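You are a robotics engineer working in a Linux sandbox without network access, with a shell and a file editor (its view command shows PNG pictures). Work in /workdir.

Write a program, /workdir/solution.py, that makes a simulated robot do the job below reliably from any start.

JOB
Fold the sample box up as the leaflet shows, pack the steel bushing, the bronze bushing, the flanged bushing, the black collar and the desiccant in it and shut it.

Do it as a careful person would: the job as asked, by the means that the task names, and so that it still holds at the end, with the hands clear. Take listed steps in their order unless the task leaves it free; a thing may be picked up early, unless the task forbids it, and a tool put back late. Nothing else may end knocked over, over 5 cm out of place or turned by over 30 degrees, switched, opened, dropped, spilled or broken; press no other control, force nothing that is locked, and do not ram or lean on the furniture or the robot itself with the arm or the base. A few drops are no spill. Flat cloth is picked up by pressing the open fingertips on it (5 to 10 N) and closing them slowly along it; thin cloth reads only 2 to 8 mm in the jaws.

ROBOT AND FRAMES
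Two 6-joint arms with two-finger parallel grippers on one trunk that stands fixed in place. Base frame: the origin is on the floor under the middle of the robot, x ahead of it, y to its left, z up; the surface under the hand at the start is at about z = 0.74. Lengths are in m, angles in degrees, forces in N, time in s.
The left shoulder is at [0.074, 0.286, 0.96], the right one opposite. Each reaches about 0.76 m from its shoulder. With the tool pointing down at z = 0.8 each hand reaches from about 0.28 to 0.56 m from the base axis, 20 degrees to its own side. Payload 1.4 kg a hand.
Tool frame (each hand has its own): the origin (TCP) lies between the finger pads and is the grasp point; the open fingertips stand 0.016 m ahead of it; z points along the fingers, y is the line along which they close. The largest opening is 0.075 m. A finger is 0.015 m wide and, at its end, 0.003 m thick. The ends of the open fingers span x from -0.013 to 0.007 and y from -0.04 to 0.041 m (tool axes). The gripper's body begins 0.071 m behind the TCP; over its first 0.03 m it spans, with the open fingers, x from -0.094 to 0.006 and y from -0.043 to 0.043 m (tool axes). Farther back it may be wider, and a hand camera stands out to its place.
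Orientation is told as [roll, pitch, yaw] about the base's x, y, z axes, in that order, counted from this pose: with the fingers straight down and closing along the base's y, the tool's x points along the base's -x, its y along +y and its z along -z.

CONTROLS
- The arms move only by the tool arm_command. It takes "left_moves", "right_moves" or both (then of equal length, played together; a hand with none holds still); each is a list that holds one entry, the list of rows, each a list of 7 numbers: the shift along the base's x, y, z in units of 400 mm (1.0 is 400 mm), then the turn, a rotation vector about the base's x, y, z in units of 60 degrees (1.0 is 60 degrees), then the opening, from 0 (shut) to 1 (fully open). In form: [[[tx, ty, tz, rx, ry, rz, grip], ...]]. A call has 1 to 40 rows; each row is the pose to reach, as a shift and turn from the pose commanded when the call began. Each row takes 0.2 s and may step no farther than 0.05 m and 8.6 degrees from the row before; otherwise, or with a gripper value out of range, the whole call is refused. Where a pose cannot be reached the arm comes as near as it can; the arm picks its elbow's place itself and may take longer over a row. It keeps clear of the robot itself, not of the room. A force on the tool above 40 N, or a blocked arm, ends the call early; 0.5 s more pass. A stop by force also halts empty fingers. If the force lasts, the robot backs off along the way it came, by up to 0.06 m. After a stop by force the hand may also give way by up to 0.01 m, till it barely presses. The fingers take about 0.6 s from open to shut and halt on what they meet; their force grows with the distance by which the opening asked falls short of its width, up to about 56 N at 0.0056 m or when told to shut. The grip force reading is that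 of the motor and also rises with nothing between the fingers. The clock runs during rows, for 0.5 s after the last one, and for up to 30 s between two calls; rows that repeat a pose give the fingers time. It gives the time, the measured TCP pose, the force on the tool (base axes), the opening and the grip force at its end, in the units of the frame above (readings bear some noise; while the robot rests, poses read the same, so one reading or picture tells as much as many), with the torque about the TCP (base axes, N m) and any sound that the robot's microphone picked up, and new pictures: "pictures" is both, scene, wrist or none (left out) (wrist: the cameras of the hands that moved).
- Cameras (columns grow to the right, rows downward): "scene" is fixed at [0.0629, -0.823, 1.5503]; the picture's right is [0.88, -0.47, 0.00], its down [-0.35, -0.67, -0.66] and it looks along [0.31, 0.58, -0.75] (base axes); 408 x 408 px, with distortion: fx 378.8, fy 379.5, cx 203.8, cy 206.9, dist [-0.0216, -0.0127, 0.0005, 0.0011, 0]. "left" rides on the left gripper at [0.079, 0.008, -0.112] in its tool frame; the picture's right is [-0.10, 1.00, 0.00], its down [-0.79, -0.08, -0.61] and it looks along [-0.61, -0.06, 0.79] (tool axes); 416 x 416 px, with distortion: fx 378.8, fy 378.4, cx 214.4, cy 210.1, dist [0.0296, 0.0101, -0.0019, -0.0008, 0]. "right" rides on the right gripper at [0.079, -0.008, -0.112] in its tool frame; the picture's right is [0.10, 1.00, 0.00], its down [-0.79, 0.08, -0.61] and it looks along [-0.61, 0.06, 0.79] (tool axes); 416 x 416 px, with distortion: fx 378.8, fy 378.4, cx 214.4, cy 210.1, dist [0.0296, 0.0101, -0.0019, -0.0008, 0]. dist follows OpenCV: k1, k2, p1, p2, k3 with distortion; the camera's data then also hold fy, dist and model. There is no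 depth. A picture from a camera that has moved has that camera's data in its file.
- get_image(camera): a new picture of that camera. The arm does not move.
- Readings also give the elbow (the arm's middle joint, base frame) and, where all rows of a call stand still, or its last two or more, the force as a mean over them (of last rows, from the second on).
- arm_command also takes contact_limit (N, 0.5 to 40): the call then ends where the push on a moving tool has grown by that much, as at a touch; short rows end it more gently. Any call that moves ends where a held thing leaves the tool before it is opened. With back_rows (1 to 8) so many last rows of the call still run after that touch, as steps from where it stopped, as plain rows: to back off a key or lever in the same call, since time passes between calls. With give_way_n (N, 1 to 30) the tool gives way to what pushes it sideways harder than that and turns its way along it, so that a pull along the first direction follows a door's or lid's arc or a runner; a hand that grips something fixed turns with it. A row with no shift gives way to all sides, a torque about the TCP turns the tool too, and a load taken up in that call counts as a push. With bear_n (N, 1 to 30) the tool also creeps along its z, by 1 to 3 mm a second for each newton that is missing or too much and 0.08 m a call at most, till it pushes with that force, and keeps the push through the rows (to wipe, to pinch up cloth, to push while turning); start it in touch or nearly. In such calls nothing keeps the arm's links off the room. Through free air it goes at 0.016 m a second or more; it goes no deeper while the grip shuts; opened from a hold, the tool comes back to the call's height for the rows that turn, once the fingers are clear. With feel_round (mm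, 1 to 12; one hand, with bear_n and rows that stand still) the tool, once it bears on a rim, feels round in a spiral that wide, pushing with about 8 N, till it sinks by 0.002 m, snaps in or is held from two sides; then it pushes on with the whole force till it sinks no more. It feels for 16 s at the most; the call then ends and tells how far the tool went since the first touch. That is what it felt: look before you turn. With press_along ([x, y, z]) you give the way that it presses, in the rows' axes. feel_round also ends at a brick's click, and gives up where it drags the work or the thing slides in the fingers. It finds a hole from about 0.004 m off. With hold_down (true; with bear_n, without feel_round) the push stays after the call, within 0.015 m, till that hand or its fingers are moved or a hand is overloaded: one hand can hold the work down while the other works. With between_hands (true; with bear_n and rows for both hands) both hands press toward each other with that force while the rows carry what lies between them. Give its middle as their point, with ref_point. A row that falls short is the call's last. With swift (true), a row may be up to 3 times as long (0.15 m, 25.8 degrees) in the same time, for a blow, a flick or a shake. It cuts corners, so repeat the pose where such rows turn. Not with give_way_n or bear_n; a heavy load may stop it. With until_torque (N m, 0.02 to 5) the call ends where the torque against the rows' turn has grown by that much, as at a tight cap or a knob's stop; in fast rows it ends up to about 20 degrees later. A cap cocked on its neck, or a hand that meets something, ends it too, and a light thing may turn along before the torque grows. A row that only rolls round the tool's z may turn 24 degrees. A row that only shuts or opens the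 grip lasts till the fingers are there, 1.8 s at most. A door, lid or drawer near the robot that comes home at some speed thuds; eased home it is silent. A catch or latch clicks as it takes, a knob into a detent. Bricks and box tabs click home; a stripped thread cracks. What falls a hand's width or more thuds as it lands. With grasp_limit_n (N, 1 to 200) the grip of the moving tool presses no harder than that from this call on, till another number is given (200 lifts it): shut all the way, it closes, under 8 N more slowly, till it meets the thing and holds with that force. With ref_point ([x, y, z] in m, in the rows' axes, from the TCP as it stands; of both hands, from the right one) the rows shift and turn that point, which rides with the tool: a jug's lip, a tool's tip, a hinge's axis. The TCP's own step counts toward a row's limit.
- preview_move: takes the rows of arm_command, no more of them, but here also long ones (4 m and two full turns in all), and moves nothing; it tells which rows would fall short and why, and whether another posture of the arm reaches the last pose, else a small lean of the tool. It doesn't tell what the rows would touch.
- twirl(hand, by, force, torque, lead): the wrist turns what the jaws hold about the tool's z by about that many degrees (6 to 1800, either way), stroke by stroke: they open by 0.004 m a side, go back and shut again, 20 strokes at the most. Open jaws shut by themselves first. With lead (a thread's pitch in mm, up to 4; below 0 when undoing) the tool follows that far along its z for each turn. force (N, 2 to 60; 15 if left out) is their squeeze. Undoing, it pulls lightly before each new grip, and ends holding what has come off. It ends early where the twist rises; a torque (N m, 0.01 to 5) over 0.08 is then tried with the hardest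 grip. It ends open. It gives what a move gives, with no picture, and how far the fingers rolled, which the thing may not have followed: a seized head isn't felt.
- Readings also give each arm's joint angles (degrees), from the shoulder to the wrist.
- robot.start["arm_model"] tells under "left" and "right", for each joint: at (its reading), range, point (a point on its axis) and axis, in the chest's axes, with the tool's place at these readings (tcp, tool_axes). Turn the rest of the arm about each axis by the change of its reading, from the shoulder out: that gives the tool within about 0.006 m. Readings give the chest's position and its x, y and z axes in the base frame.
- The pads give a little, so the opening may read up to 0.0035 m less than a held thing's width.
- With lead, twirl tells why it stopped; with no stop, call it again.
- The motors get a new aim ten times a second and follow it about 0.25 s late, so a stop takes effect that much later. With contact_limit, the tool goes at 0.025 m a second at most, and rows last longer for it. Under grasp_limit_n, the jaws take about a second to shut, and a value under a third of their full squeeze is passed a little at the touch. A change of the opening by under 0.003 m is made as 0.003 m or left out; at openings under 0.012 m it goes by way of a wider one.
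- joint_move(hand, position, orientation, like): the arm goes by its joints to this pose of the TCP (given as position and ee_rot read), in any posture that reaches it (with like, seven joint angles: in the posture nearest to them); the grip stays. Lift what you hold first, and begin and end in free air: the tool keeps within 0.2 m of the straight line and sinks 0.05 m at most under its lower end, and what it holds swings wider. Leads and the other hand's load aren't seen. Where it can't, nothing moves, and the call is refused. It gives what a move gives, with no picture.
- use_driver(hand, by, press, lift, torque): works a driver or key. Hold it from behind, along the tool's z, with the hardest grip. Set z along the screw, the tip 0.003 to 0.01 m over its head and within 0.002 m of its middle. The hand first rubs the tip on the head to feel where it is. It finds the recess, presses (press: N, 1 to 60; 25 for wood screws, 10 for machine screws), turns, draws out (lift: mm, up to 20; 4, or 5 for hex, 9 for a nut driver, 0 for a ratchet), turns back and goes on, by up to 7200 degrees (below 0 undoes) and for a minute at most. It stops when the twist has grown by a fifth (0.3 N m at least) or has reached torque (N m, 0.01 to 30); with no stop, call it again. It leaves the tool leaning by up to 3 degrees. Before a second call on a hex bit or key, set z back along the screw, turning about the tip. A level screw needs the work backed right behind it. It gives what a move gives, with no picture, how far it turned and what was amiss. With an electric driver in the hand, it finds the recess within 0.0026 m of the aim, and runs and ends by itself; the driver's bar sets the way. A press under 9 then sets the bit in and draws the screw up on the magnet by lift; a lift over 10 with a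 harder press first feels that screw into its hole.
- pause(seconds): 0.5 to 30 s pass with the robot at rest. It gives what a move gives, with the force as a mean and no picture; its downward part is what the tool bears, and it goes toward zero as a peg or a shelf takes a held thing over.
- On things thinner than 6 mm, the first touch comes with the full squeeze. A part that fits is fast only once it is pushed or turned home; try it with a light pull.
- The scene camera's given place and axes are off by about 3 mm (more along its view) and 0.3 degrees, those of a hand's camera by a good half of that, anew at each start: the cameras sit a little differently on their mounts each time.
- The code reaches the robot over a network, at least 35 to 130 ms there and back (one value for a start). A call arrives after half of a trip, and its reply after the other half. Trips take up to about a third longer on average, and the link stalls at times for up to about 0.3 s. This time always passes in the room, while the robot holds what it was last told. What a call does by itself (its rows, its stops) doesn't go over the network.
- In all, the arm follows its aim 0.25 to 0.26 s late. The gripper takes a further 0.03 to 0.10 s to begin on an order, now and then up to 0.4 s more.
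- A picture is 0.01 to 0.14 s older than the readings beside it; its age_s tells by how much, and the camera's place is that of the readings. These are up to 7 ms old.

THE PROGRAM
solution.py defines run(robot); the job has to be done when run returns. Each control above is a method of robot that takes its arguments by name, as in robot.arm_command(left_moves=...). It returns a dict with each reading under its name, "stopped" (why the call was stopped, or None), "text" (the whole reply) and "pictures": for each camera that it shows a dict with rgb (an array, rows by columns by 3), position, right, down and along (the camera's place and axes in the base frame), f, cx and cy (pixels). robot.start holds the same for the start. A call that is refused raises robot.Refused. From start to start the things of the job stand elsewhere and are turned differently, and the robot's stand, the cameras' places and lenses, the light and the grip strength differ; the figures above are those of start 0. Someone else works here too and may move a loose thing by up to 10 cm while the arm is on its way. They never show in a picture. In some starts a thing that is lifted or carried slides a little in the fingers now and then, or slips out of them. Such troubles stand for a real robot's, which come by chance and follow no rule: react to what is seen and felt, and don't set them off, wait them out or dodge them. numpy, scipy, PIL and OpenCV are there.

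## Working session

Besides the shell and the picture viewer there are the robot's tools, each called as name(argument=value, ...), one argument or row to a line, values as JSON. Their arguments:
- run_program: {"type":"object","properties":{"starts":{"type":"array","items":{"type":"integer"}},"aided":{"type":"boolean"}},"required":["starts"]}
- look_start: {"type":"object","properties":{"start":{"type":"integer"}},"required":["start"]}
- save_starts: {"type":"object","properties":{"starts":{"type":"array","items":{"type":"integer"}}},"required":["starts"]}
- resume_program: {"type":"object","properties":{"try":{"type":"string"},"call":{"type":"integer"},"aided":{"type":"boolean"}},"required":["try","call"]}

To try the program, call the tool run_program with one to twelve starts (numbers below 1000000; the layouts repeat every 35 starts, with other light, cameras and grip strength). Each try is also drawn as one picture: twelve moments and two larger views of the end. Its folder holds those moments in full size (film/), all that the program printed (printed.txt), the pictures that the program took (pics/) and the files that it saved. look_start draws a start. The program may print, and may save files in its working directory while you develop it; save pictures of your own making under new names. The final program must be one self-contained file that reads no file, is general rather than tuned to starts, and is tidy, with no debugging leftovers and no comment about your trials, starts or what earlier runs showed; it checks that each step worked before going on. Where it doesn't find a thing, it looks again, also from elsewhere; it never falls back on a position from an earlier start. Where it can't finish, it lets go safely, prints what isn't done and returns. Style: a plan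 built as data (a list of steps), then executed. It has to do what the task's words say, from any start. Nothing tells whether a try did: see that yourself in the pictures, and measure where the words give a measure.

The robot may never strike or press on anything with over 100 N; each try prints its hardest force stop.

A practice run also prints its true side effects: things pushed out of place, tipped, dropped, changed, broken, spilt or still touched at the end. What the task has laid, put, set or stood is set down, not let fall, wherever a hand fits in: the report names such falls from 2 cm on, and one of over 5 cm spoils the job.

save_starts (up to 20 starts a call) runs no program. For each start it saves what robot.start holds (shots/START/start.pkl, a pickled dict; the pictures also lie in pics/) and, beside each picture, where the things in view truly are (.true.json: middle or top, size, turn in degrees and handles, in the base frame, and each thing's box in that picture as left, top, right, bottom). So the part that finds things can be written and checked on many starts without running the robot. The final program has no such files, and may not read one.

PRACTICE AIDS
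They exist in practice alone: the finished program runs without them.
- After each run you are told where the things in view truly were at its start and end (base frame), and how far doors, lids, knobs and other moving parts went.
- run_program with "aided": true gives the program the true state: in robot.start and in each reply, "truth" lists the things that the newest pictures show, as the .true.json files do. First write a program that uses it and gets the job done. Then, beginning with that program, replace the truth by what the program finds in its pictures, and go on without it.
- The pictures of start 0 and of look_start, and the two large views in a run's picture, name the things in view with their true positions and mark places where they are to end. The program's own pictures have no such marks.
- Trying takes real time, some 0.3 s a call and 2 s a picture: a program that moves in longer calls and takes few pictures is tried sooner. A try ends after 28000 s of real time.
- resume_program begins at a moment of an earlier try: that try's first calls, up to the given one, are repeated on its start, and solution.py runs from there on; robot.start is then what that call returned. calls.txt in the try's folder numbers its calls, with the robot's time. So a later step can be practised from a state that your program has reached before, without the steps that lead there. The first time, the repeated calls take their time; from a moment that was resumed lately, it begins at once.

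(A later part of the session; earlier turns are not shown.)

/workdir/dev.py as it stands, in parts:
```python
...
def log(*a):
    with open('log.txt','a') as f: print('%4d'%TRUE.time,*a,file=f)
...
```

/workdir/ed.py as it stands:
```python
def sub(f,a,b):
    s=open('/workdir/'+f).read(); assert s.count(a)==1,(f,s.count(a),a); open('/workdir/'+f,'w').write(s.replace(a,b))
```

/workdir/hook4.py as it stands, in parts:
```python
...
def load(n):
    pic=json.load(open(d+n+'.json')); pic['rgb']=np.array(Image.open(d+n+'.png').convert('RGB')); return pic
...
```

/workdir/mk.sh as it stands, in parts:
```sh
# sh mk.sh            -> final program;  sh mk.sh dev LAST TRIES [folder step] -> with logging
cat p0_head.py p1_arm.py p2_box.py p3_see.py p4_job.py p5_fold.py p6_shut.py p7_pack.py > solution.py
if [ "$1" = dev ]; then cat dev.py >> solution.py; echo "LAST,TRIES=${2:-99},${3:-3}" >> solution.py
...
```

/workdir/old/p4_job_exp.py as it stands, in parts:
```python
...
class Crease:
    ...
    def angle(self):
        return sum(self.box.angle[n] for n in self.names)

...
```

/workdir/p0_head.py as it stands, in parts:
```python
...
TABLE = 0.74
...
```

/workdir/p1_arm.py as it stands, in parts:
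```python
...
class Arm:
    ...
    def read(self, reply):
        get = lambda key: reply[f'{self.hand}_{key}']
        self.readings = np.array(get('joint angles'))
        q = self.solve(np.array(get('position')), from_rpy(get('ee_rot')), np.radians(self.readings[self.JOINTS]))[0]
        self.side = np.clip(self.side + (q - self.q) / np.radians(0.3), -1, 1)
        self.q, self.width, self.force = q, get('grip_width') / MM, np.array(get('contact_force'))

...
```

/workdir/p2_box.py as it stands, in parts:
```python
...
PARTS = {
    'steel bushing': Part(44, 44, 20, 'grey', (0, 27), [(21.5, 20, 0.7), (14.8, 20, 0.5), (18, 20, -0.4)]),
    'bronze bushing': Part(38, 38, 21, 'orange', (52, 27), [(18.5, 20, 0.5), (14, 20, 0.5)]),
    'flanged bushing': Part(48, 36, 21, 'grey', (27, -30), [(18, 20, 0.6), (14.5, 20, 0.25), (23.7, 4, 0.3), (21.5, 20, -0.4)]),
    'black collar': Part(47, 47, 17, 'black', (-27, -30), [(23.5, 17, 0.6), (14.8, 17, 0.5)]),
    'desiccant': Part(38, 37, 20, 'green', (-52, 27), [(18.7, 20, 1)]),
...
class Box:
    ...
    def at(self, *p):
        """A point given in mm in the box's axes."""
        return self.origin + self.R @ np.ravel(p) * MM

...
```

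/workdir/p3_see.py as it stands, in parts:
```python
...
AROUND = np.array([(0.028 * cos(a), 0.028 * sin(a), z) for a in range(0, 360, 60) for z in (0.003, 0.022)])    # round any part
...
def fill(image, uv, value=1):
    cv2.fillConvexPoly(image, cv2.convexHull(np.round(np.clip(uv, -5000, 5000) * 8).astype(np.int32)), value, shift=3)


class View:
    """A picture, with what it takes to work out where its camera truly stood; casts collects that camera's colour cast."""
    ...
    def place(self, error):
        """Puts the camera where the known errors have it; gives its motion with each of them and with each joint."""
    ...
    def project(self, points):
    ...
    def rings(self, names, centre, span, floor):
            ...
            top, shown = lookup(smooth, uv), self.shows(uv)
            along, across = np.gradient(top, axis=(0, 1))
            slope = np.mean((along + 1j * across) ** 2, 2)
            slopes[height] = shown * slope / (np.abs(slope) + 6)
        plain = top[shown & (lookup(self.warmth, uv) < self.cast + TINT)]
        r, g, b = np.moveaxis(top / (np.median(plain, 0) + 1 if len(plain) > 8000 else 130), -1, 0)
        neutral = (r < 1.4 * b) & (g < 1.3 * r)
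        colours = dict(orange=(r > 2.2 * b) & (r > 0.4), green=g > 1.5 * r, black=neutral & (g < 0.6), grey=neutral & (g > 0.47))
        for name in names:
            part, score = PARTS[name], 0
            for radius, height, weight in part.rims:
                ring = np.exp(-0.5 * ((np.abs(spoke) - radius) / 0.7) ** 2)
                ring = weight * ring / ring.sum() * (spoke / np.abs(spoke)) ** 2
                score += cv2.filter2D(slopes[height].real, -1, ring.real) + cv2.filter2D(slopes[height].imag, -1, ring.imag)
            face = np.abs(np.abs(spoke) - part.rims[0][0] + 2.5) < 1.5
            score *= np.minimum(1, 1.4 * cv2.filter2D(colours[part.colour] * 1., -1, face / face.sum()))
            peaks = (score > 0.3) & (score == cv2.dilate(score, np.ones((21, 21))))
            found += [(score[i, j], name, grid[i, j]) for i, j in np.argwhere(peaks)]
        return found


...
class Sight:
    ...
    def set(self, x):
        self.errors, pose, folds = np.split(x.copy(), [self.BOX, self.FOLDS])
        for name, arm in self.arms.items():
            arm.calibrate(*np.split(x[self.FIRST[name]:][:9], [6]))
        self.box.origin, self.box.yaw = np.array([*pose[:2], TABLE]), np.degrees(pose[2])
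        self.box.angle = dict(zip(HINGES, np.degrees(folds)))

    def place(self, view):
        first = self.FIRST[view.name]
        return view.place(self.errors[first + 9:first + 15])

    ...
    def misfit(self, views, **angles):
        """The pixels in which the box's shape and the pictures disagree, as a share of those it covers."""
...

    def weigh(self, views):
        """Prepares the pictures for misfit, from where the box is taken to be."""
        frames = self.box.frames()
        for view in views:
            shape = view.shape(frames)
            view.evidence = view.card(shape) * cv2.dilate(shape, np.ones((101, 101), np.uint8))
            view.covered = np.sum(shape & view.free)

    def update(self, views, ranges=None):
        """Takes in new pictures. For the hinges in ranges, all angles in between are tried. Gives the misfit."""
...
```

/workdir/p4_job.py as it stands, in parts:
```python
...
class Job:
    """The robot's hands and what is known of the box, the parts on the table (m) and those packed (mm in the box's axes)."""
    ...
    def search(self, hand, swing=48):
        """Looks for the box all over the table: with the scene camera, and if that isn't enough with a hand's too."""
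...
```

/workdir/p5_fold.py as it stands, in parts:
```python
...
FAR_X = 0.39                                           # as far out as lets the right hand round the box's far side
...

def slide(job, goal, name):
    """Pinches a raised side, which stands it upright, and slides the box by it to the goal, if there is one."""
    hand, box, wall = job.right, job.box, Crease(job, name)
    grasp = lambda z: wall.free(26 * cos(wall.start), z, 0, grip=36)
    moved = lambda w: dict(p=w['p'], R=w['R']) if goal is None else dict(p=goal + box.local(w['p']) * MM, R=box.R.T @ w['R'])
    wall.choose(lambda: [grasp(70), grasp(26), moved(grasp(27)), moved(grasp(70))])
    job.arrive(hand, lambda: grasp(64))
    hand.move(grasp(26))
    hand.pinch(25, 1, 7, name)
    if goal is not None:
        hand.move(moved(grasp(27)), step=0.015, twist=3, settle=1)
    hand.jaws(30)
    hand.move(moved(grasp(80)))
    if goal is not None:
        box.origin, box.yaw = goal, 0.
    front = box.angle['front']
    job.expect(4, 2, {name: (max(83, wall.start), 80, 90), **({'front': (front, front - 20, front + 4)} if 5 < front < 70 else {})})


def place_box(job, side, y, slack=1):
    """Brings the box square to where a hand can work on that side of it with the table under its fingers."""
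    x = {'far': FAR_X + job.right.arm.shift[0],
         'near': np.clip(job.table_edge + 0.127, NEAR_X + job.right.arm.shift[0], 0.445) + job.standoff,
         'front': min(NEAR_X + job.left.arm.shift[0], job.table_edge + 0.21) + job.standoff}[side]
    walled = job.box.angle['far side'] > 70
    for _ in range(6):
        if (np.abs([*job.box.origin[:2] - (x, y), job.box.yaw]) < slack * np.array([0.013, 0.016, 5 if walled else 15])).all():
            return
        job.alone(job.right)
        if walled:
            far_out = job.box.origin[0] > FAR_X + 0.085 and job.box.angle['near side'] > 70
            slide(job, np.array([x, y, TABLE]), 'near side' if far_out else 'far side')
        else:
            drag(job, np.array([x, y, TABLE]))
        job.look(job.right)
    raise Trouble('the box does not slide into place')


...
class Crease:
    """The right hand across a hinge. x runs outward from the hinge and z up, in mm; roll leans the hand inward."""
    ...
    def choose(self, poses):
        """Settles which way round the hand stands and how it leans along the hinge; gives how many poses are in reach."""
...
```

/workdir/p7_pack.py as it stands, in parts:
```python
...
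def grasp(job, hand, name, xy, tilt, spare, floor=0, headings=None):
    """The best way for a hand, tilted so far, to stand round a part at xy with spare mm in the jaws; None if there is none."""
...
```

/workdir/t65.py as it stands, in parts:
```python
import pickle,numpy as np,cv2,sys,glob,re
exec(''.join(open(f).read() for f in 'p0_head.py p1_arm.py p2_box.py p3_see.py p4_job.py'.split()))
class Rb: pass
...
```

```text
truly, at the end (base frame, m): desiccant middle [0.413, -0.25, 0.753], turned 21.0 degrees; sample box right back ear middle [0.322, -0.307, 0.765], turned to 89.5 degrees (shut 90.0, open 0.0); sample box back wall middle [0.392, -0.31, 0.765], turned to 88.7 degrees (shut 90.0, open 0.0); sample box right lid wing middle [0.299, -0.232, 0.767], turned to 87.8 degrees (shut 90.0, open 0.0); sample box lid middle [0.392, -0.234, 0.785], turned to 93.7 degrees (shut 90.0, open 0.0); sample box right side middle [0.296, -0.229, 0.765], turned to 90.3 degrees (shut 90.0, open 0.0); sample box left side middle [0.489, -0.228, 0.765], turned to 89.9 degrees (shut 90.0, open 0.0); sample box wall top middle [0.392, -0.15, 0.789], turned to 89.8 degrees (shut 90.0, open 0.0); sample box inner wall middle [0.392, -0.153, 0.765], turned to 89.4 degrees (shut 90.0, open 0.0)
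truly, parts that move: sample box right front ear turns from 90 (shut) to 0 (open) degrees: -0 at the start, -18.3 to 139.7 on the way, 89.6 at the end; sample box right side turns from 90 (shut) to 0 (open) degrees: 0 at the start, 0 to 142.6 on the way, 90.3 at the end; sample box wall top turns from 90 (shut) to 0 (open) degrees: -0 at the start, -0.1 to 91.4 on the way, 89.8 at the end; sample box front wall turns from 90 (shut) to 0 (open) degrees: -0 at the start, -0.4 to 90.6 on the way, 89.4 at the end; sample box inner wall turns from 90 (shut) to 0 (open) degrees: 0 at the start, -0.7 to 122.7 on the way, 89.4 at the end; sample box right back ear turns from 90 (shut) to 0 (open) degrees: 0 at the start, -18.3 to 138.4 on the way, 89.5 at the end; sample box back wall turns from 90 (shut) to 0 (open) degrees: -0 at the start, -0.4 to 90.5 on the way, 88.7 at the end; sample box left front ear turns from 90 (shut) to 0 (open) degrees: -0 at the start, -24.1 to 138.9 on the way, 89.6 at the end
shove@22 t2837 cpu87 |392 -228 0.2 0| fr=89 top=90 in=89 bk=89 lid=94 fl=86 ns=90 nfe=90 nbe=90 nw=88 fs=90 ffe=90 fbe=90 fw=88

start 3: the program ran to its end; ended at 3004 s after 1142 calls; force stops 1, the hardest at 40 N; side effects: sample collar on the floor; picture: runs/134_start3/film.png
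truly, at the start (base frame, m): sample box middle [0.475, -0.254, 0.741], turned -177.0 degrees; steel bushing middle [0.459, 0.195, 0.75], turned -119.0 degrees; sample box inside top [0.475, -0.256, 0.743], turned -177.0 degrees; bronze bushing middle [0.541, 0.221, 0.75], turned 93.0 degrees; flanged bushing middle [0.418, 0.116, 0.75], turned -21.0 degrees; black collar middle [0.676, -0.057, 0.748], turned -53.0 degrees; desiccant middle [0.6, 0.054, 0.75], turned -130.0 degrees; sample box right front ear middle [0.35, -0.152, 0.741], turned to -0.0 degrees (shut 90.0, open 0.0); sample box right side middle [0.355, -0.26, 0.741], turned to 0.0 degrees (shut 90.0, open 0.0); sample box front wall middle [0.47, -0.149, 0.741], turned to -0.0 degrees (shut 90.0, open 0.0); sample box wall top middle [0.469, -0.122, 0.741], turned to -0.0 degrees (shut 90.0, open 0.0); sample box inner wall middle [0.468, -0.096, 0.741], turned to 0.0 degrees (shut 90.0, open 0.0); sample box right back ear middle [0.36, -0.364, 0.741], turned to 0.0 degrees (shut 90.0, open 0.0); sample box back wall middle [0.48, -0.359, 0.741], turned to -0.0 degrees (shut 90.0, open 0.0); sample box left front ear middle [0.59, -0.141, 0.741], turned to -0.0 degrees (shut 90.0, open 0.0); sample box left side middle [0.595, -0.248, 0.741], turned to 0.0 degrees (shut 90.0, open 0.0)
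truly, at the end (base frame, m): sample box middle [0.403, -0.281, 0.741], turned 167.0 degrees; steel bushing middle [0.41, -0.256, 0.753], turned 153.0 degrees; sample box inside top [0.403, -0.282, 0.743], turned 167.0 degrees; bronze bushing middle [0.46, -0.267, 0.753], turned -20.0 degrees; flanged bushing middle [0.412, -0.311, 0.753], turned -99.0 degrees; desiccant middle [0.6, 0.054, 0.75], turned -130.0 degrees; sample box right lid wing middle [0.273, -0.426, 0.832], turned to 86.3 degrees (shut 90.0, open 0.0); sample box lid flap middle [0.349, -0.508, 0.879], turned to 77.7 degrees (shut 90.0, open 0.0); sample box lid middle [0.361, -0.456, 0.816], turned to -0.2 degrees (shut 90.0, open 0.0); sample box right back ear middle [0.316, -0.343, 0.765], turned to 84.8 degrees (shut 90.0, open 0.0); sample box left lid wing middle [0.454, -0.469, 0.832], turned to 86.3 degrees (shut 90.0, open 0.0); sample box back wall middle [0.38, -0.378, 0.756], turned to 37.0 degrees (shut 90.0, open 0.0); sample box right side middle [0.309, -0.258, 0.765], turned to 89.3 degrees (shut 90.0, open 0.0); sample box left back ear middle [0.453, -0.375, 0.765], turned to 84.6 degrees (shut 90.0, open 0.0); sample box wall top middle [0.421, -0.204, 0.789], turned to 89.6 degrees (shut 90.0, open 0.0); sample box left side middle [0.497, -0.303, 0.765], turned to 89.2 degrees (shut 90.0, open 0.0)
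truly, parts that move: sample box right front ear turns from 90 (shut) to 0 (open) degrees: -0 at the start, -21 to 139.9 on the way, 89.6 at the end; sample box right side turns from 90 (shut) to 0 (open) degrees: 0 at the start, 0 to 143.5 on the way, 89.3 at the end; sample box front wall turns from 90 (shut) to 0 (open) degrees: -0 at the start, -1.7 to 90.7 on the way, 89.4 at the end; sample box wall top turns from 90 (shut) to 0 (open) degrees: -0 at the start, -0.1 to 91.1 on the way, 89.6 at the end; sample box inner wall turns from 90 (shut) to 0 (open) degrees: 0 at the start, -0.5 to 123.5 on the way, 89.5 at the end; sample box right back ear turns from 90 (shut) to 0 (open) degrees: 0 at the start, -21 to 138.6 on the way, 84.8 at the end; sample box back wall turns from 90 (shut) to 0 (open) degrees: -0 at the start, -0.9 to 38.8 on the way, 37 at the end; sample box left front ear turns from 90 (shut) to 0 (open) degrees: -0 at the start, -11.6 to 139.3 on the way, 89.6 at the end
shove@23 23: the box does not look as it should
FAILED 23 pack the black collar
t3004 cpu161 |403 -281 -13.5 0| fr=89 top=90 in=90 bk=37 fl=78 ns=89 nfe=90 nbe=85 nw=86 fs=89 ffe=90 fbe=85 fw=86

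start 11: the program ran to its end; ended at 2776 s after 1066 calls; force stops 0; side effects: none; picture: runs/134_start11/film.png
truly, at the start (base frame, m): sample box middle [0.531, -0.161, 0.741], turned 155.0 degrees; steel bushing middle [0.471, 0.097, 0.75], turned -82.0 degrees; sample box inside top [0.53, -0.163, 0.743], turned 155.0 degrees; bronze bushing middle [0.39, 0.153, 0.75], turned 129.0 degrees; flanged bushing middle [0.341, 0.305, 0.75], turned -50.0 degrees; black collar middle [0.58, 0.148, 0.748], turned -77.0 degrees; desiccant middle [0.545, 0.313, 0.75], turned -36.0 degrees; sample box right side middle [0.421, -0.111, 0.741], turned to 0.0 degrees (shut 90.0, open 0.0); sample box right back ear middle [0.378, -0.206, 0.741], turned to 0.0 degrees (shut 90.0, open 0.0); sample box right front ear middle [0.467, -0.013, 0.741], turned to -0.0 degrees (shut 90.0, open 0.0); sample box right lid wing middle [0.343, -0.304, 0.741], turned to 0.0 degrees (shut 90.0, open 0.0); sample box back wall middle [0.487, -0.257, 0.741], turned to -0.0 degrees (shut 90.0, open 0.0); sample box front wall middle [0.575, -0.065, 0.741], turned to -0.0 degrees (shut 90.0, open 0.0); sample box wall top middle [0.586, -0.041, 0.741], turned to -0.0 degrees (shut 90.0, open 0.0); sample box inner wall middle [0.597, -0.017, 0.741], turned to 0.0 degrees (shut 90.0, open 0.0); sample box lid middle [0.445, -0.347, 0.741], turned to 0.0 degrees (shut 90.0, open 0.0)
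truly, at the end (base frame, m): sample box middle [0.379, -0.226, 0.741], turned -180.0 degrees; steel bushing middle [0.38, -0.203, 0.753], turned -143.0 degrees; bronze bushing middle [0.431, -0.198, 0.753], turned 64.0 degrees; flanged bushing middle [0.402, -0.259, 0.753], turned -155.0 degrees; desiccant middle [0.327, -0.202, 0.753], turned -177.0 degrees; sample box right back ear middle [0.309, -0.304, 0.765], turned to 89.5 degrees (shut 90.0, open 0.0); sample box back wall middle [0.379, -0.308, 0.765], turned to 88.5 degrees (shut 90.0, open 0.0); sample box lid middle [0.379, -0.232, 0.785], turned to 94.0 degrees (shut 90.0, open 0.0); sample box right lid wing middle [0.286, -0.23, 0.767], turned to 87.8 degrees (shut 90.0, open 0.0); sample box right side middle [0.282, -0.226, 0.765], turned to 89.8 degrees (shut 90.0, open 0.0); sample box left side middle [0.475, -0.226, 0.765], turned to 89.8 degrees (shut 90.0, open 0.0); sample box wall top middle [0.379, -0.147, 0.788], turned to 94.7 degrees (shut 90.0, open 0.0); sample box inner wall middle [0.379, -0.151, 0.765], turned to 84.5 degrees (shut 90.0, open 0.0); sample box front wall middle [0.379, -0.144, 0.765], turned to 89.4 degrees (shut 90.0, open 0.0)
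truly, parts that move: sample box right side turns from 90 (shut) to 0 (open) degrees: 0 at the start, 0 to 143.7 on the way, 89.8 at the end; sample box right back ear turns from 90 (shut) to 0 (open) degrees: 0 at the start, -21.4 to 139.2 on the way, 89.5 at the end; sample box right front ear turns from 90 (shut) to 0 (open) degrees: -0 at the start, -21.4 to 139.6 on the way, 89.6 at the end; sample box right lid wing turns from 90 (shut) to 0 (open) degrees: 0 at the start, 0 to 143.3 on the way, 87.8 at the end; sample box back wall turns from 90 (shut) to 0 (open) degrees: -0 at the start, -0.5 to 90.5 on the way, 88.5 at the end; sample box front wall turns from 90 (shut) to 0 (open) degrees: -0 at the start, -0.9 to 90.6 on the way, 89.4 at the end; sample box wall top turns from 90 (shut) to 0 (open) degrees: -0 at the start, -0.1 to 96.7 on the way, 94.7 at the end; sample box inner wall turns from 90 (shut) to 0 (open) degrees: 0 at the start, -0.6 to 110.4 on the way, 84.5 at the end
shove@26 t2776 cpu79 |379 -226 0.0 0| fr=89 top=95 in=84 bk=88 lid=94 fl=86 ns=90 nfe=90 nbe=90 nw=88 fs=90 ffe=90 fbe=90 fw=88

start 16: the program ran to its end; ended at 2796 s after 1055 calls; force stops 0; side effects: none; picture: runs/134_start16/film.png
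truly, at the start (base frame, m): sample box middle [0.337, -0.189, 0.741], turned 179.0 degrees; steel bushing middle [0.428, 0.284, 0.75], turned -171.0 degrees; sample box inside top [0.337, -0.19, 0.743], turned 179.0 degrees; bronze bushing middle [0.444, 0.173, 0.75], turned 56.0 degrees; flanged bushing middle [0.572, 0.204, 0.75], turned -171.0 degrees; black collar middle [0.274, 0.129, 0.748], turned -134.0 degrees; desiccant middle [0.453, 0.041, 0.75], turned 62.0 degrees; sample box right front ear middle [0.219, -0.078, 0.741], turned to -0.0 degrees (shut 90.0, open 0.0); sample box front wall middle [0.339, -0.083, 0.741], turned to -0.0 degrees (shut 90.0, open 0.0); sample box wall top middle [0.34, -0.056, 0.741], turned to -0.0 degrees (shut 90.0, open 0.0); sample box inner wall middle [0.34, -0.03, 0.741], turned to 0.0 degrees (shut 90.0, open 0.0); sample box right side middle [0.217, -0.186, 0.741], turned to 0.0 degrees (shut 90.0, open 0.0); sample box left front ear middle [0.459, -0.084, 0.741], turned to -0.0 degrees (shut 90.0, open 0.0); sample box right back ear middle [0.215, -0.291, 0.741], turned to 0.0 degrees (shut 90.0, open 0.0); sample box left side middle [0.457, -0.191, 0.741], turned to 0.0 degrees (shut 90.0, open 0.0); sample box back wall middle [0.334, -0.294, 0.741], turned to -0.0 degrees (shut 90.0, open 0.0)
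truly, at the end (base frame, m): sample box middle [0.403, -0.227, 0.741], turned -178.0 degrees; steel bushing middle [0.403, -0.202, 0.753], turned 102.0 degrees; flanged bushing middle [0.426, -0.256, 0.753], turned 9.0 degrees; sample box right back ear middle [0.336, -0.308, 0.765], turned to 89.4 degrees (shut 90.0, open 0.0); sample box back wall middle [0.406, -0.31, 0.765], turned to 87.2 degrees (shut 90.0, open 0.0); sample box right lid wing middle [0.311, -0.234, 0.771], turned to 88.0 degrees (shut 90.0, open 0.0); sample box right side middle [0.307, -0.23, 0.765], turned to 90.9 degrees (shut 90.0, open 0.0); sample box lid middle [0.403, -0.234, 0.789], turned to 92.0 degrees (shut 90.0, open 0.0); sample box wall top middle [0.401, -0.149, 0.789], turned to 89.7 degrees (shut 90.0, open 0.0); sample box inner wall middle [0.401, -0.152, 0.765], turned to 89.4 degrees (shut 90.0, open 0.0); sample box front wall middle [0.401, -0.145, 0.765], turned to 89.4 degrees (shut 90.0, open 0.0); leaflet middle [0.688, -0.304, 0.873], turned -93.0 degrees
truly, parts that move: sample box right front ear turns from 90 (shut) to 0 (open) degrees: -0 at the start, -21.6 to 138.6 on the way, 89.6 at the end; sample box front wall turns from 90 (shut) to 0 (open) degrees: -0 at the start, -0.9 to 90.6 on the way, 89.4 at the end; sample box wall top turns from 90 (shut) to 0 (open) degrees: -0 at the start, -0.1 to 90.6 on the way, 89.7 at the end; sample box inner wall turns from 90 (shut) to 0 (open) degrees: 0 at the start, -1 to 122.2 on the way, 89.4 at the end; sample box right side turns from 90 (shut) to 0 (open) degrees: 0 at the start, 0 to 143.8 on the way, 90.9 at the end; sample box left front ear turns from 90 (shut) to 0 (open) degrees: -0 at the start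, -25.5 to 131.9 on the way, 89.6 at the end; sample box right back ear turns from 90 (shut) to 0 (open) degrees: 0 at the start, -21.6 to 139 on the way, 89.4 at the end; sample box left side turns from 90 (shut) to 0 (open) degrees: 0 at the start, 0 to 146.8 on the way, 90.4 at the end
shove@25 t2796 cpu79 |403 -227 1.8 0| fr=89 top=90 in=89 bk=87 lid=92 fl=87 ns=91 nfe=90 nbe=89 nw=88 fs=90 ffe=90 fbe=89 fw=88
```

```bash
cd /workdir; for s in 167 31 0 3; do echo "== $s"; tac runs/134_start$s/log.txt | sed '/SHOVED/q' | tac | cut -c1-150 | head -34; done; for s in 30 32 33 34 1 2 11 16; do echo "== $s"; grep -A4 SHOVED runs/134_start$s/log.txt | cut -c1-110; done
```

```text
== 167
2598   SHOVED [75. 41.  0.] 11
2606   part#111 r black -1,1 moved 1
2617   see#112 r1 mis0.72 REJECT d-75,-36,-10.7
2635   see#113 r2 mis0.68 REJECT d-75,-36,-10.6 at 472,-204,9 top=89~3/95 in=90~3/84 bk=39~5/38
2660   see#114 r3 mis0.02  d-2,1,0.4 at 472,-204,9 top=89~3/95 bk=37~1/38
2660   reach (0, 1) 0 4
2660   TROUBLE the right arm does not reach [ 0.6 -0.2  0.8]
2678   see#115 r3 mis0.02  d-2,0,0.3 at 472,-204,9 top=89~3/95 in=90~3/84
2690   see#116 r2 mis0.02  d-2,1,0.3 at 472,-204,9 top=89~3/95 bk=37~1/38
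2690   reach (0, 1) 0 4
2690   TROUBLE the right arm does not reach [ 0.6 -0.2  0.8]
2707   see#117 r3 mis0.02  d-2,1,0.2 at 472,-204,9 top=89~3/95 in=90~3/84
2720   see#118 r2 mis0.02  d-1,1,0.3 at 472,-204,9 top=89~3/95 bk=37~1/38
2720   reach (0, 1) 0 4
2720   TROUBLE the right arm does not reach [ 0.6 -0.2  0.8]
2723 casts {'scene': array([-8., -8., -8., -8., -7.]), 'right': array([-24., -14., -13., -13.,  31.]), 'left': array([-15.,  -8.,  -6.,  -6.,  -6.])}
== 31
2578   SHOVED [67.  3.  0.] 6
2590   see#117 r2 mis0.39 REJECT d-60,-2,-6.2 at 462,-226,5 nbe=85~4/88
2610   see#118 r3 mis0.44 REJECT d-21,-30,36.1 at 462,-226,5 nbe=85~4/88
2610   TROUBLE the box does not look as it should
2636   see#119 r3 mis0.41 REJECT d-21,-30,36.1 at 462,-226,5 nbe=85~4/88
2654   see#120 r4 mis0.02  d-1,0,0.0
2664   see#121 r2 mis0.03  d-1,0,0.0
2671   see#122 r1 mis0.02  d0,0,-0.1
2690   see#123 r2 mis0.03  d-1,-1,-0.3 at 399,-231,1 fs=91~1/91
2770   see#124 r3 mis0.56 REJECT d-23,-14,-5.1 at 421,-218,6 bk=90~4/26 lid=90~4/37 fw=86~1/78
2792   see#125 r4 mis0.71 REJECT d-2,-60,-5.1 at 421,-218,6 bk=91~4/23 lid=90~4/29
2792   TROUBLE the box does not look as it should
2812   see#126 r3 mis0.46 REJECT d-13,-114,-15.4 at 433,-163,16 bk=91~4/24 lid=90~4/59 fbe=85~2/82 fw=86~1/78
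2833   see#127 r4 mis0.59 REJECT d99,-58,-47.2 at 334,-111,64 bk=66~2/10 lid=108~2/60
2838 casts {'scene': array([-4., -3., -3., -3., -3.]), 'right': array([-11.,   1.,   1.,   2.,  45.]), 'left': array([1., 1., 2., 2., 3.])}
== 0
2364   SHOVED [-10.  55.   0.] -2
2370   part#96 r black 0,-1 moved 1
2382   see#97 r1 mis0.05  d10,-59,1.1
2390   part#98 r black -3,-2 moved 5
2392 24 pack the desiccant call 869 
2399   part#99 r desic 11,0 moved 26
2403   part#100 r desic 0,0 moved 11
2408   part#101 r desic 2,-1 moved 3
2428   part#102 r desic -
2440   see#103 r2 mis0.15 REJECT d9,-51,1.6 at 394,-179,-5 bk=34~5/0
2468   see#104 r3 mis0.21 REJECT d-31,-66,-0.1 at 394,-179,-5 top=89~3/95 bk=26~3/0
2468   TROUBLE the box does not look as it should
2504   see#105 r3 mis0.19 REJECT d-31,-66,-0.1 at 394,-179,-5 top=89~3/95 bk=26~3/0
2533   see#106 r4 mis0.21 REJECT d-25,-65,-0.1 at 394,-179,-5 top=89~3/95 in=90~3/84 bk=25~3/0
2562   see#107 r3 mis0.13 REJECT d-25,-65,-0.1 at 394,-179,-5 top=89~3/95 in=90~3/84 bk=25~3/0
2589   see#108 r4 mis0.14 REJECT d-21,-63,-0.8 at 394,-179,-5 top=89~3/95 bk=25~3/0
2597 casts {'scene': array([-9., -9., -9., -9., -9.]), 'right': array([-10.,  -8.,  -7.,  -6.,  37.]), 'left': array([-13.,  -6.,  -6.,  -5.,  -3.])}
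== 3
2306   SHOVED [ 14. -55.   0.] -12
2315   part#100 r black 9,3 moved 22
2319   part#101 r black 4,3 moved 4
2340   part#102 r black 4,2 moved 2
2346   part#103 r black 0,0 moved 5
2356   see#104 r1 mis0.25 REJECT d-15,53,12.2
2372   see#105 r2 mis0.09  d-7,53,14.3 at 402,-280,-13 bk=22~5/37
2384   parts#106 r3 steel:-1,-1 bronz:-1,0 flang:- black:- desic:-
2398   parts#107 l1 flang:- black:1,7 desic:-
2407   parts#108 l2 flang:- black:1,7 desic:-
2411   parts#109 l3 flang:- black:1,7 desic:-
2419   parts#110 l4 flang:- black:1,7 desic:0,-2
2426   parts#111 l5 flang:- black:1,7 desic:0,-2
2430   parts#112 l6 flang:- black:1,7 desic:0,-2
2435   parts#113 l7 flang:- black:1,7 desic:-6,10
2440   parts#114 l8 flang:- black:1,7 desic:-6,10
2447   parts#115 l9 flang:- black:1,7 desic:-6,10
2457   parts#116 l10 flang:- black:1,7 desic:-6,10
2461   parts#117 l11 flang:- black:1,7 desic:-6,10
2467   parts#118 l12 flang:- black:1,7 desic:-6,10
2478   parts#119 l13 flang:- black:1,7 desic:-6,10
2484   parts#120 l14 flang:- black:1,7 desic:-6,10
2494   parts#121 l15 flang:- black:1,7 desic:-6,10
2505   parts#122 l16 flang:- black:1,7 desic:-6,10
2516   part#123 r black -1,-1 moved 9
2519   part#124 r black 0,1 moved 2
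2530   see#125 r1 mis0.20 REJECT d-7,53,14.2
2545   see#126 r2 mis0.08  d-6,52,14.6 at 403,-280,-13 bk=22~5/37
2560   parts#127 r3 steel:0,0 bronz:-1,-1 flang:- black:- desic:-
2573   parts#128 l1 flang:- black:- desic:-6,2
2576   parts#129 l2 flang:- black:- desic:-6,2
2581   parts#130 l3 flang:- black:- desic:-6,2
2587   parts#131 l4 flang:- black:0,6 desic:-6,2
2592   parts#132 l5 flang:- black:0,6 desic:-6,2
== 30
1751   SHOVED [58. -6.  0.] 10
1758   see#69 r1 mis0.32 REJECT d-61,5,-10.6
1769   see#70 r2 mis0.01  d-2,0,0.2 at 471,-236,11 top=84~3/95 in=92~4/85 nbe=84~4/80
1776   see#71 r1 mis0.01  d0,0,-0.1
1795   see#72 r2 mis0.01  d-1,0,-0.2 at 436,-229,0 top=84~3/95 in=92~4/85 nbe=83~4/80 fs=90~1/90
--
2780   SHOVED [83. 17.  0.] 10
2786   part#117 l black -1,0 moved 4
2804   part#118 l black 0,-2 moved 2
2814   part#119 r black 0,0 moved 4
2824   see#120 r1 mis0.71 REJECT d-81,-13,-9.2
== 32
2311   SHOVED [ 10. -84.   0.] 2
2317   part#98 l flang -1,0 moved 4
2336   part#99 l flang -1,0 moved 3
2345   part#100 r flang 0,1 moved 1
2356   see#101 r1 mis0.26 REJECT d-10,84,-2.1
== 33
2467   SHOVED [ 25. -51.   0.] 4
2473   part#100 l bronz 0,0 moved 1
2491   part#101 l bronz -1,0 moved 5
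2501   part#102 r bronz -3,0 moved 2
2511   see#103 r1 mis0.47 REJECT d-29,51,-4.5
== 34
2183   SHOVED [82. 28.  0.] -9
2190   see#90 r1 mis0.52 REJECT d-82,-27,8.8
2201   see#91 r2 mis0.04  d-2,0,-0.2 at 487,-209,-8 nbe=80~8/85
2211   see#92 r1 mis0.00  d-2,1,-0.1
2234   see#93 r2 mis0.02  d-2,1,-0.2 at 487,-209,-8 fr=91~2/89 top=89~3/88 in=90~3/91 nbe=80~8/85 fbe=81~1/84
--
2513   SHOVED [69. -8.  0.] 3
2525   see#120 r2 mis0.43 REJECT d-59,8,-2.5 at 456,-238,2 nbe=81~6/88
2545   see#121 r3 mis0.03  d-1,-1,-0.0 at 456,-238,2 nbe=80~6/88
2552   see#122 r1 mis0.01  d-1,-1,0.0
2570   see#123 r2 mis0.02  d-2,-1,-0.1 at 403,-231,0 nbe=80~6/88 fs=90~1/90 fbe=82~1/86
== 1
1759   SHOVED [77.  9.  0.] -3
1764   see#69 r1 mis0.60 REJECT d-75,-12,3.1
1780   see#70 r2 mis0.01  d0,-1,-0.3 at 469,-220,-1 top=83~3/88
1788   see#71 r1 mis0.00  d-1,-2,-0.5
1851   see#72 r2 mis0.01  d-1,-4,-0.1 at 470,-219,-1 top=83~3/88 fl=16~1/17
--
2494   SHOVED [ 71. -44.   0.] -4
2501   part#106 r flang 2,0 moved 4
2515   see#107 r1 mis0.08  d-67,41,2.6
2522   part#108 r flang 2,-3 moved 5
2524 23 pack the black collar call 946 
== 2
2442   SHOVED [52. 11.  0.] -2
2447   part#104 l flang -2,1 moved 3
2467   part#105 l flang -1,-3 moved 3
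2477   part#106 r flang 1,0 moved 4
2488   see#107 r1 mis0.10  d-49,-11,1.1
== 11
2646   SHOVED [-14. -87.   0.] 3
2655   see#116 r2 mis0.35 REJECT d15,84,-2.0 at 380,-317,0 top=89~3/95 in=90~3/84
2671   see#117 r3 mis0.01  d-2,-3,0.0 at 380,-317,0 top=88~3/95 in=90~3/84
2677   see#118 r1 mis0.02  d-1,-3,-0.2
2697   see#119 r2 mis0.02  d-1,-1,-0.2 at 379,-228,0 top=88~3/95 in=90~3/84 nbe=82~2/85 fs=90~1/90
== 16
2610   SHOVED [ 71. -24.   0.] 3
2622   see#116 r2 mis0.44 REJECT d-62,20,-4.2 at 467,-254,4 bk=40~5/39
2640   see#117 r3 mis0.02  d0,-2,-0.3 at 467,-254,4 bk=39~1/39
2652   see#118 r1 mis0.02  d1,-1,-0.7
2671   see#119 r2 mis0.05  d-1,0,-0.3 at 401,-230,0 fs=90~1/90
```

```bash
cd /workdir && cat > stat.py <<'EOF'
import glob,re,numpy as np
stay,one,multi=[],[],[]
for f in glob.glob('runs/13[14]_*/log.txt')+glob.glob('runs/126_*/log.txt'):
    step=0; prev=''
    for l in open(f):
        m=re.match(r' *\d+ (\d+) [a-z]',l)
        if m: step=int(m[1])
        m=re.search(r'see#\d+ (\w)(\d+) mis([\d.]+) (REJECT)? ?d(-?\d+),(-?\d+),(-?[\d.]+)',l)
        if m:
            e=np.hypot(int(m[5]),int(m[6])); rec=(float(m[3]),round(e),step,f[5:17])
            (multi if m[2]!='1' else stay if 20<=step<=24 and 'part#' in prev else one).append(rec)
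        prev=l
for n,a in (('stay',stay),('one',one),('multi',multi)):
    good=sorted(r for r in a if r[1]<12); bad=sorted(r for r in a if r[1]>=12)
    print(n,len(good),np.percentile([r[0] for r in good],[50,90,99]),good[-7:]); print('   bad',bad[:9])
a=sorted(r for r in multi if r[1]<12 and 20<=r[2]<=25); print(len(a),a[-6:])
EOF
python stat.py; grep -n "def look_at_lid" -B1 -A16 p6_shut.py; tail -62 runs/134_start31/trace.txt | head -42 | cut -c1-165 | sed 's/fr=.*in=[0-9]* //; s/ nfe=[0-9]*//; s/ ffe=[0-9]*//' | tail -34
```

```text
stay 167 [0.01 0.03 0.05] [(0.04, 4, 24, '131_start362'), (0.05, 3, 20, '131_start348'), (0.05, 3, 20, '134_start33/'), (0.05, 4, 20, '126_start138'), (0.05, 5, 24, '126_start132'), (0.05, 5, 24, '126_start138'), (0.06, 2, 23, '134_start34/')]
   bad [(0.05, 60, 23, '134_start0/l'), (0.08, 79, 22, '134_start1/l'), (0.1, 50, 22, '134_start2/l'), (0.12, 51, 23, '134_start3/l'), (0.13, 51, 23, '134_start3/l'), (0.16, 52, 23, '134_start3/l'), (0.2, 53, 23, '134_start3/l'), (0.25, 55, 23, '134_start3/l'), (0.26, 85, 22, '134_start32/')]
one 1502 [0.01 0.03 0.06] [(0.07, 1, 14, '134_start16/'), (0.08, 1, 14, '131_start308'), (0.09, 3, 3, '134_start33/'), (0.09, 4, 3, '126_start138'), (0.14, 11, 3, '131_start308'), (0.15, 2, 3, '131_start348'), (1.36, 3, 3, '131_start362')]
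   bad [(0.32, 61, 15, '134_start30/'), (0.52, 86, 19, '134_start34/'), (0.6, 76, 16, '134_start1/l'), (0.69, 92, 16, '134_start167'), (1.32, 21, 3, '131_start362')]
multi 1582 [0.01 0.02 0.04] [(0.06, 2, 14, '126_start138'), (0.06, 2, 26, '131_start348'), (0.06, 4, 4, '131_start348'), (0.06, 4, 4, '134_start33/'), (0.06, 4, 26, '126_start138'), (0.06, 4, 26, '134_start33/'), (0.06, 5, 4, '126_start138')]
   bad [(0.05, 51, 23, '134_start3/l'), (0.08, 51, 23, '134_start3/l'), (0.08, 52, 23, '134_start3/l'), (0.09, 53, 23, '134_start3/l'), (0.13, 59, 21, '134_start33/'), (0.13, 70, 24, '134_start0/l'), (0.14, 66, 24, '134_start0/l'), (0.15, 52, 24, '134_start0/l'), (0.17, 51, 23, '134_start3/l')]
51 [(0.02, 2, 25, '134_start16/'), (0.03, 1, 21, '134_start33/'), (0.03, 2, 25, '134_start34/'), (0.04, 2, 23, '134_start1/l'), (0.05, 1, 25, '134_start16/'), (0.06, 1, 23, '134_start2/l')]
114-
115:def look_at_lid(job):
116-    """The scene camera tells roughly how the lid stands, before a hand goes near to measure it."""
117-    job.park(job.alone(job.right))
118-    view = job.view('scene')
119-    stands = [dict(back=back, lid=lid) for back in range(0, 91, 10) for lid in range(0 if back < 60 else 60, 91, 10)]
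120-    job.sight.place(view)
121-    job.sight.weigh([view])
122-    stand = min(stands, key=lambda angles: job.sight.misfit([view], **angles) - 0.04 * (angles == stands[-1]))
123-    job.expect(3, 1.5, {name: (angle, angle - 15, min(angle + 15, 93)) for name, angle in stand.items()})
124-    job.look(job.right, 3)
125-
126-
127-def raise_back(job):
128-    """Creases the back wall by the far wing, while the box is empty and can be held down from inside."""
129-    hand, left, box = job.right, job.left, job.box
130-
131-    def held(back, stance, force=0):
1009 2652 r view_from:932/travel:309 [ -5 103 164] w74.9 g0 [-6 -2 -2] |463 -227 5.3 0| bk=39 fl=78 ns=91 nbe=88 nw=85 fs=89 fbe=85 
1011 2655 r view_from:932/travel:309 [  -9 -162  193] w74.9 g0 [-8  3 -1] |463 -227 5.3 0| bk=39 fl=78 ns=91 nbe=88 nw=85 fs=89 fbe=
1013 2659 r view_from:932/travel:309 [  13 -163  194] w74.9 g0 [ 8 -3  3] |463 -227 5.3 0| bk=39 fl=78 ns=91 nbe=88 nw=85 fs=89 fbe=
1015 2665 r view_from:932/travel:309 [ 14  -3 110] w74.9 g0 [6 0 0] |463 -227 5.3 0| bk=39 fl=78 ns=91 nbe=88 nw=85 fs=89 fbe=85 fw=
1017 2670 r arrive:995/travel:309 [92  2 83] w35.8 g0 [-10  -2  -1] |463 -227 5.3 0| bk=39 fl=78 ns=91 nbe=88 nw=85 fs=89 fbe=85 fw=
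1018 2671 r arrive:995/travel:309 [99  3 81] w35.8 g0 [-4 -1  0] |463 -227 5.3 0| bk=39 fl=78 ns=91 nbe=88 nw=85 fs=89 fbe=85 fw=86
1020 2672 r slide:1136/arrive:1001 [93  2 82] w35.8 g0 [-11  -3   0] |463 -227 5.2 0| bk=39 fl=78 ns=91 nbe=88 nw=85 fs=89 fbe=85 fw
1021 2673 r place_box:1161/slide:1137 [95  3 47] w35.8 g0 [1 0 1] |463 -227 5.2 0| bk=39 fl=78 ns=91 nbe=88 nw=85 fs=89 fbe=85 fw=86
1022 2675 r pinch:337/jaws:329 [96  3 43] w2.1 g56 [-1  0  2] |463 -227 5.2 0| bk=39 fl=78 ns=91 nbe=88 nw=85 fs=89 fbe=85 fw=86
1023 2678 r place_box:1161/slide:1140 [31 -3 44] w2.4 g24 [ 8  0 -2] |401 -232 1.3 0| bk=39 fl=78 ns=91 nbe=88 nw=85 fs=91 fbe=87 fw
1024 2678 r place_box:1161/slide:1140 [29 -4 42] w2.4 g24 [-6 -3 -1] |400 -232 1.3 0| bk=39 fl=78 ns=91 nbe=88 nw=85 fs=91 fbe=87 fw
1025 2679 r slide:1141/jaws:329 [23 -3 42] w30.4 g0 [-4 -1  0] |400 -232 1.3 0| bk=39 fl=78 ns=91 nbe=88 nw=85 fs=91 fbe=87 fw=86
1026 2681 r place_box:1161/slide:1142 [27 -2 97] w30.4 g0 [ 0 -1 -1] |400 -232 1.3 0| bk=39 fl=78 ns=91 nbe=88 nw=85 fs=91 fbe=87 fw
1027 2685 r view_from:932/travel:309 [ 70  -2 141] w74.9 g0 [-8 -2 -2] |400 -232 1.3 0| bk=39 fl=78 ns=91 nbe=88 nw=85 fs=91 fbe=87 
1029 2690 r view_from:932/travel:309 [ 16 -12 112] w74.9 g0 [ 5  0 -1] |400 -232 1.3 0| bk=39 fl=78 ns=91 nbe=88 nw=85 fs=91 fbe=87 
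1031 2695 r close_lid:1618/travel:309 [ -26 -282  127] w0.0 g0 [0 0 0] |400 -232 1.3 0| bk=39 fl=78 ns=91 nbe=88 nw=85 fs=91 fbe=87 
1032 2697 r close_lid:1619 [ -23 -238  101] w0.0 g0 [ 0 -1  1] |400 -232 1.3 0| bk=40 fl=78 ns=91 nbe=88 nw=85 fs=91 fbe=87 fw=86
1033 2702 l close_lid:1620/travel:309 [-42  73 105] w31.7 g0 [0 0 2] |400 -232 1.4 0| bk=41 fl=78 ns=91 nbe=88 nw=85 fs=91 fbe=87 fw
1034 2703 l close_lid:1620/travel:309 [-40  75 101] w31.7 g0 [-3  4  1] |400 -232 1.4 0| bk=41 fl=78 ns=91 nbe=88 nw=85 fs=91 fbe=87
1035 2705 l close_lid:1621 [-41  75  66] w31.7 g0 [-1 -1  2] |400 -232 1.4 0| bk=41 fl=78 ns=91 nbe=88 nw=85 fs=91 fbe=87 fw=86
1036 2706 l close_lid:1621 [-40  75  66] w31.7 g0 [-2  1  2] |400 -232 1.4 0| bk=41 fl=78 ns=91 nbe=88 nw=85 fs=91 fbe=87 fw=86
1037 2708 l close_lid:1622 [-40  73  66] w13.1 g9 [-2  3  4] |400 -232 0.7 0| bk=41 fl=78 ns=91 nbe=88 nw=85 fs=91 fbe=87 fw=86
1038 2709 l close_lid:1622 [-39  74  66] w13.1 g8 [-6  8  4] |400 -232 0.9 0| bk=41 fl=78 ns=91 nbe=88 nw=85 fs=91 fbe=87 fw=86
1039 2710 l pinch:337/jaws:329 [-39  74  66] w13.1 g9 [-6  6  5] |400 -232 1.2 0| bk=41 fl=78 ns=91 nbe=88 nw=85 fs=91 fbe=87 fw=86
1040 2714 r close_lid:1625 [-21 -33 155] w0.0 g0 [ 6 -3  1] |400 -232 1.1 0| bk=90 lid=32 fl=78 ns=91 nbe=88 nw=85 fs=91 fbe=87 fw=8
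1041 2716 r close_lid:1627/push_lid:1591 [-20 -19 144] w0.0 g0 [ 4 -3  1] |400 -232 1.1 0| bk=90 lid=41 fl=78 ns=91 nbe=88 nw=85 fs=91
1042 2717 r close_lid:1627/push_lid:1591 [-20 -16 143] w0.0 g0 [ 3 -6  8] |400 -232 1.1 0| bk=91 lid=42 fl=78 ns=91 nbe=88 nw=84 fs=91
1043 2726 r close_lid:1629/tuck_wing:1606 [-74 -21 132] w43.8 g1 [-2 -4  5] |403 -231 1.9 0| bk=91 lid=42 fl=78 ns=91 nbe=90 nw=94 fs=91 ff
1044 2731 r close_lid:1629/tuck_wing:1606 [-35 -17 137] w37.0 g0 [ -5 -10   9] |423 -221 6.7 0| bk=91 lid=42 fl=78 ns=91 nbe=94 nw=89 fs=91
1045 2735 r close_lid:1630/push_lid:1591 [-12 -10 139] w0.0 g0 [ 3 -8 13] |423 -221 6.4 0| bk=91 lid=42 fl=78 ns=91 nbe=94 nw=89 fs=91
1046 2739 r close_lid:1635 [ -20 -207  140] w0.0 g0 [-4  4 -1] |423 -221 6.3 0| bk=91 lid=22 fl=78 ns=91 nbe=88 nw=85 fs=89 fbe=87 f
1047 2740 l close_lid:1636/jaws:329 [-33  75  61] w19.7 g0 [-1  2  2] |423 -221 6.3 0| bk=91 lid=22 fl=78 ns=91 nbe=88 nw=85 fs=89 f
1048 2742 l close_lid:1637 [-32 126 115] w19.7 g0 [ 5 -4 -1] |421 -218 6.1 0| bk=46 lid=21 fl=78 ns=91 nbe=88 nw=85 fs=89 fbe=87 fw=
1049 2743 r close_lid:1642 [  31 -241  220] w0.0 g0 [-7  5 -2] |421 -218 6.1 0| bk=46 lid=21 fl=78 ns=91 nbe=88 nw=85 fs=89 fbe=87 f
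```

```bash
cd /workdir && grep -h "reach (.*) [0-3] 4$" runs/131_*/log.txt runs/126_*/log.txt runs/134_*/log.txt | head; python - <<'EOF'
from ed import sub
sub('p5_fold.py','''def slide(job, goal, name):
    """Pinches a raised side, which stands it upright, and slides the box by it to the goal, if there is one."""
    hand, box, wall = job.right, job.box, Crease(job, name)
''','''def slide(job, goal, *names):
    """Pinches the first of these sides in reach, which stands it upright, and slides the box by it to the goal, if there is one."""
    hand, box = job.right, job.box
''')
sub('p5_fold.py','''    wall.choose(lambda: [grasp(70), grasp(26), moved(grasp(27)), moved(grasp(70))])
''','''    for name in names:
        wall = Crease(job, name)
        if wall.choose(lambda: [grasp(70), grasp(26), moved(grasp(27)), moved(grasp(70))]) == 4:
            break
''')
sub('p5_fold.py','''            far_out = job.box.origin[0] > FAR_X + 0.085 and job.box.angle['near side'] > 70
            slide(job, np.array([x, y, TABLE]), 'near side' if far_out else 'far side')
''','''            slide(job, np.array([x, y, TABLE]), *[name for name in ('far side', 'near side') if job.box.angle[name] > 70])
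''')
sub('p3_see.py','''    def weigh(self, views):''','''    def misfit_elsewhere(self, views):
        """The least misfit with the box some centimetres off its place."""
        origin, misfits = self.box.origin, []
        for shift in 0.025 * np.mgrid[-4:5, -4:5, 0:1].reshape(3, -1).T:
            if np.linalg.norm(shift) > 0.03:
                self.box.origin = origin + shift
                misfits.append(self.misfit(views))
        self.box.origin = origin
        return min(misfits)

    def weigh(self, views):''')
EOF
cat > rep.py <<'EOF'
import sys,glob,pickle,time
from multiprocessing import Pool
for f in 'p0_head p1_arm p2_box p3_see p4_job p5_fold p6_shut p7_pack'.split(): exec(compile(open(f+'.py').read(),f,'exec'))
cv2.setNumThreads(1)
import re
def do(d):
    class R: start=pickle.load(open(d+'/start.pkl','rb'))
    job=Job(R); S=pickle.load(open(d+'/seen.pkl','rb')); out=[]; step=0; prev=''
    for l in open(d+'/log.txt'):
        m=re.match(r' *\d+ (\d+) [a-z]',l)
        if m: step=int(m[1])
        m=re.search(r'see#(\d+) (\w)(\d+) mis([\d.]+) (REJECT)? ?d(-?\d+),(-?\d+),(-?[\d.]+)',l)
        if m and 0.025<float(m[4])<0.115:
            s=S[int(m[1])]; job.sight.set(s['x']); job.sight.cov=s['cov'].copy(); views=[]
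            for name,pic,arms in s['views']:
                for h,(q,side,w) in arms.items(): a=job.arms[h]; a.q,a.side,a.width=q,side,w
                views.append(View(name,dict(pic,rgb=cv2.imdecode(pic['rgb'],1)),job.arms,job.casts[name]))
            for v in views:
                job.sight.place(v)
                if 20<=step<=24 and m[3]=='1' and 'part#' in prev: fill(v.free, v.project(v.tcp + 1.2 * AROUND * [1, 1, 1.6] - 0.034 * Z), 0)
                for p in list(PARTS.values())[:max(0,step-20)]: fill(v.free,v.project(job.box.at(*p.slot,0)+AROUND),0)
            mis=job.sight.update(views,s['doubts']); t=time.time(); e=job.sight.misfit_elsewhere(views)
            out.append((round(e/mis,2),round(mis,3),float(m[4]),round(np.hypot(int(m[6]),int(m[7]))),step,m[3],d[5:],round(time.time()-t,1)))
        prev=l
    return out
with Pool(8) as p: res=sorted(sum(p.map(do,glob.glob('runs/13[14]_*')+glob.glob('runs/126_*')),[]))
f=lambda r:' '.join(map(str,r))
print('bad'); [print(' ',f(r)) for r in res if r[3]>=12]
g=[r for r in res if r[3]<12]; print('good',len(g)); [print(' ',f(r)) for r in g[:14]]
EOF
nproc; time timeout 500 python rep.py
```

```text
2660   reach (0, 1) 0 4
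2690   reach (0, 1) 0 4
2720   reach (0, 1) 0 4
2
bad
  0.25 0.05 0.05 60 23 1 134_start0 0.7
  0.26 0.097 0.1 50 22 1 134_start2 0.9
  0.56 0.077 0.08 79 22 1 134_start1 0.5
  0.65 0.085 0.09 53 23 2 134_start3 1.2
  0.78 0.086 0.08 52 23 2 134_start3 0.9
  0.78 0.087 0.05 51 23 2 134_start3 1.0
  0.79 0.085 0.08 51 23 2 134_start3 1.2
good 357
  0.5 0.051 0.05 3 10 1 131_start365 0.7
  0.54 0.08 0.08 1 14 1 131_start308 0.6
  0.58 0.04 0.04 2 9 1 131_start304 0.7
  0.59 0.044 0.04 1 7 1 126_start142 0.6
  0.59 0.051 0.05 1 10 1 134_start167 0.7
  0.59 0.053 0.05 3 7 1 134_start33 0.7
  0.62 0.047 0.05 3 7 1 134_start16 0.6
  0.71 0.036 0.04 3 7 1 126_start141 0.6
  0.72 0.041 0.04 3 7 1 134_start30 0.5
  0.73 0.033 0.03 2 7 1 134_start32 0.7
  0.76 0.043 0.04 2 10 1 126_start139 0.7
  0.77 0.033 0.03 1 10 1 131_start364 0.7
  0.78 0.043 0.04 2 10 1 134_start34 0.5
  0.84 0.03 0.03 4 9 1 126_start132 0.5
real	1m55.492s
user	3m41.469s
sys	0m4.655s
```

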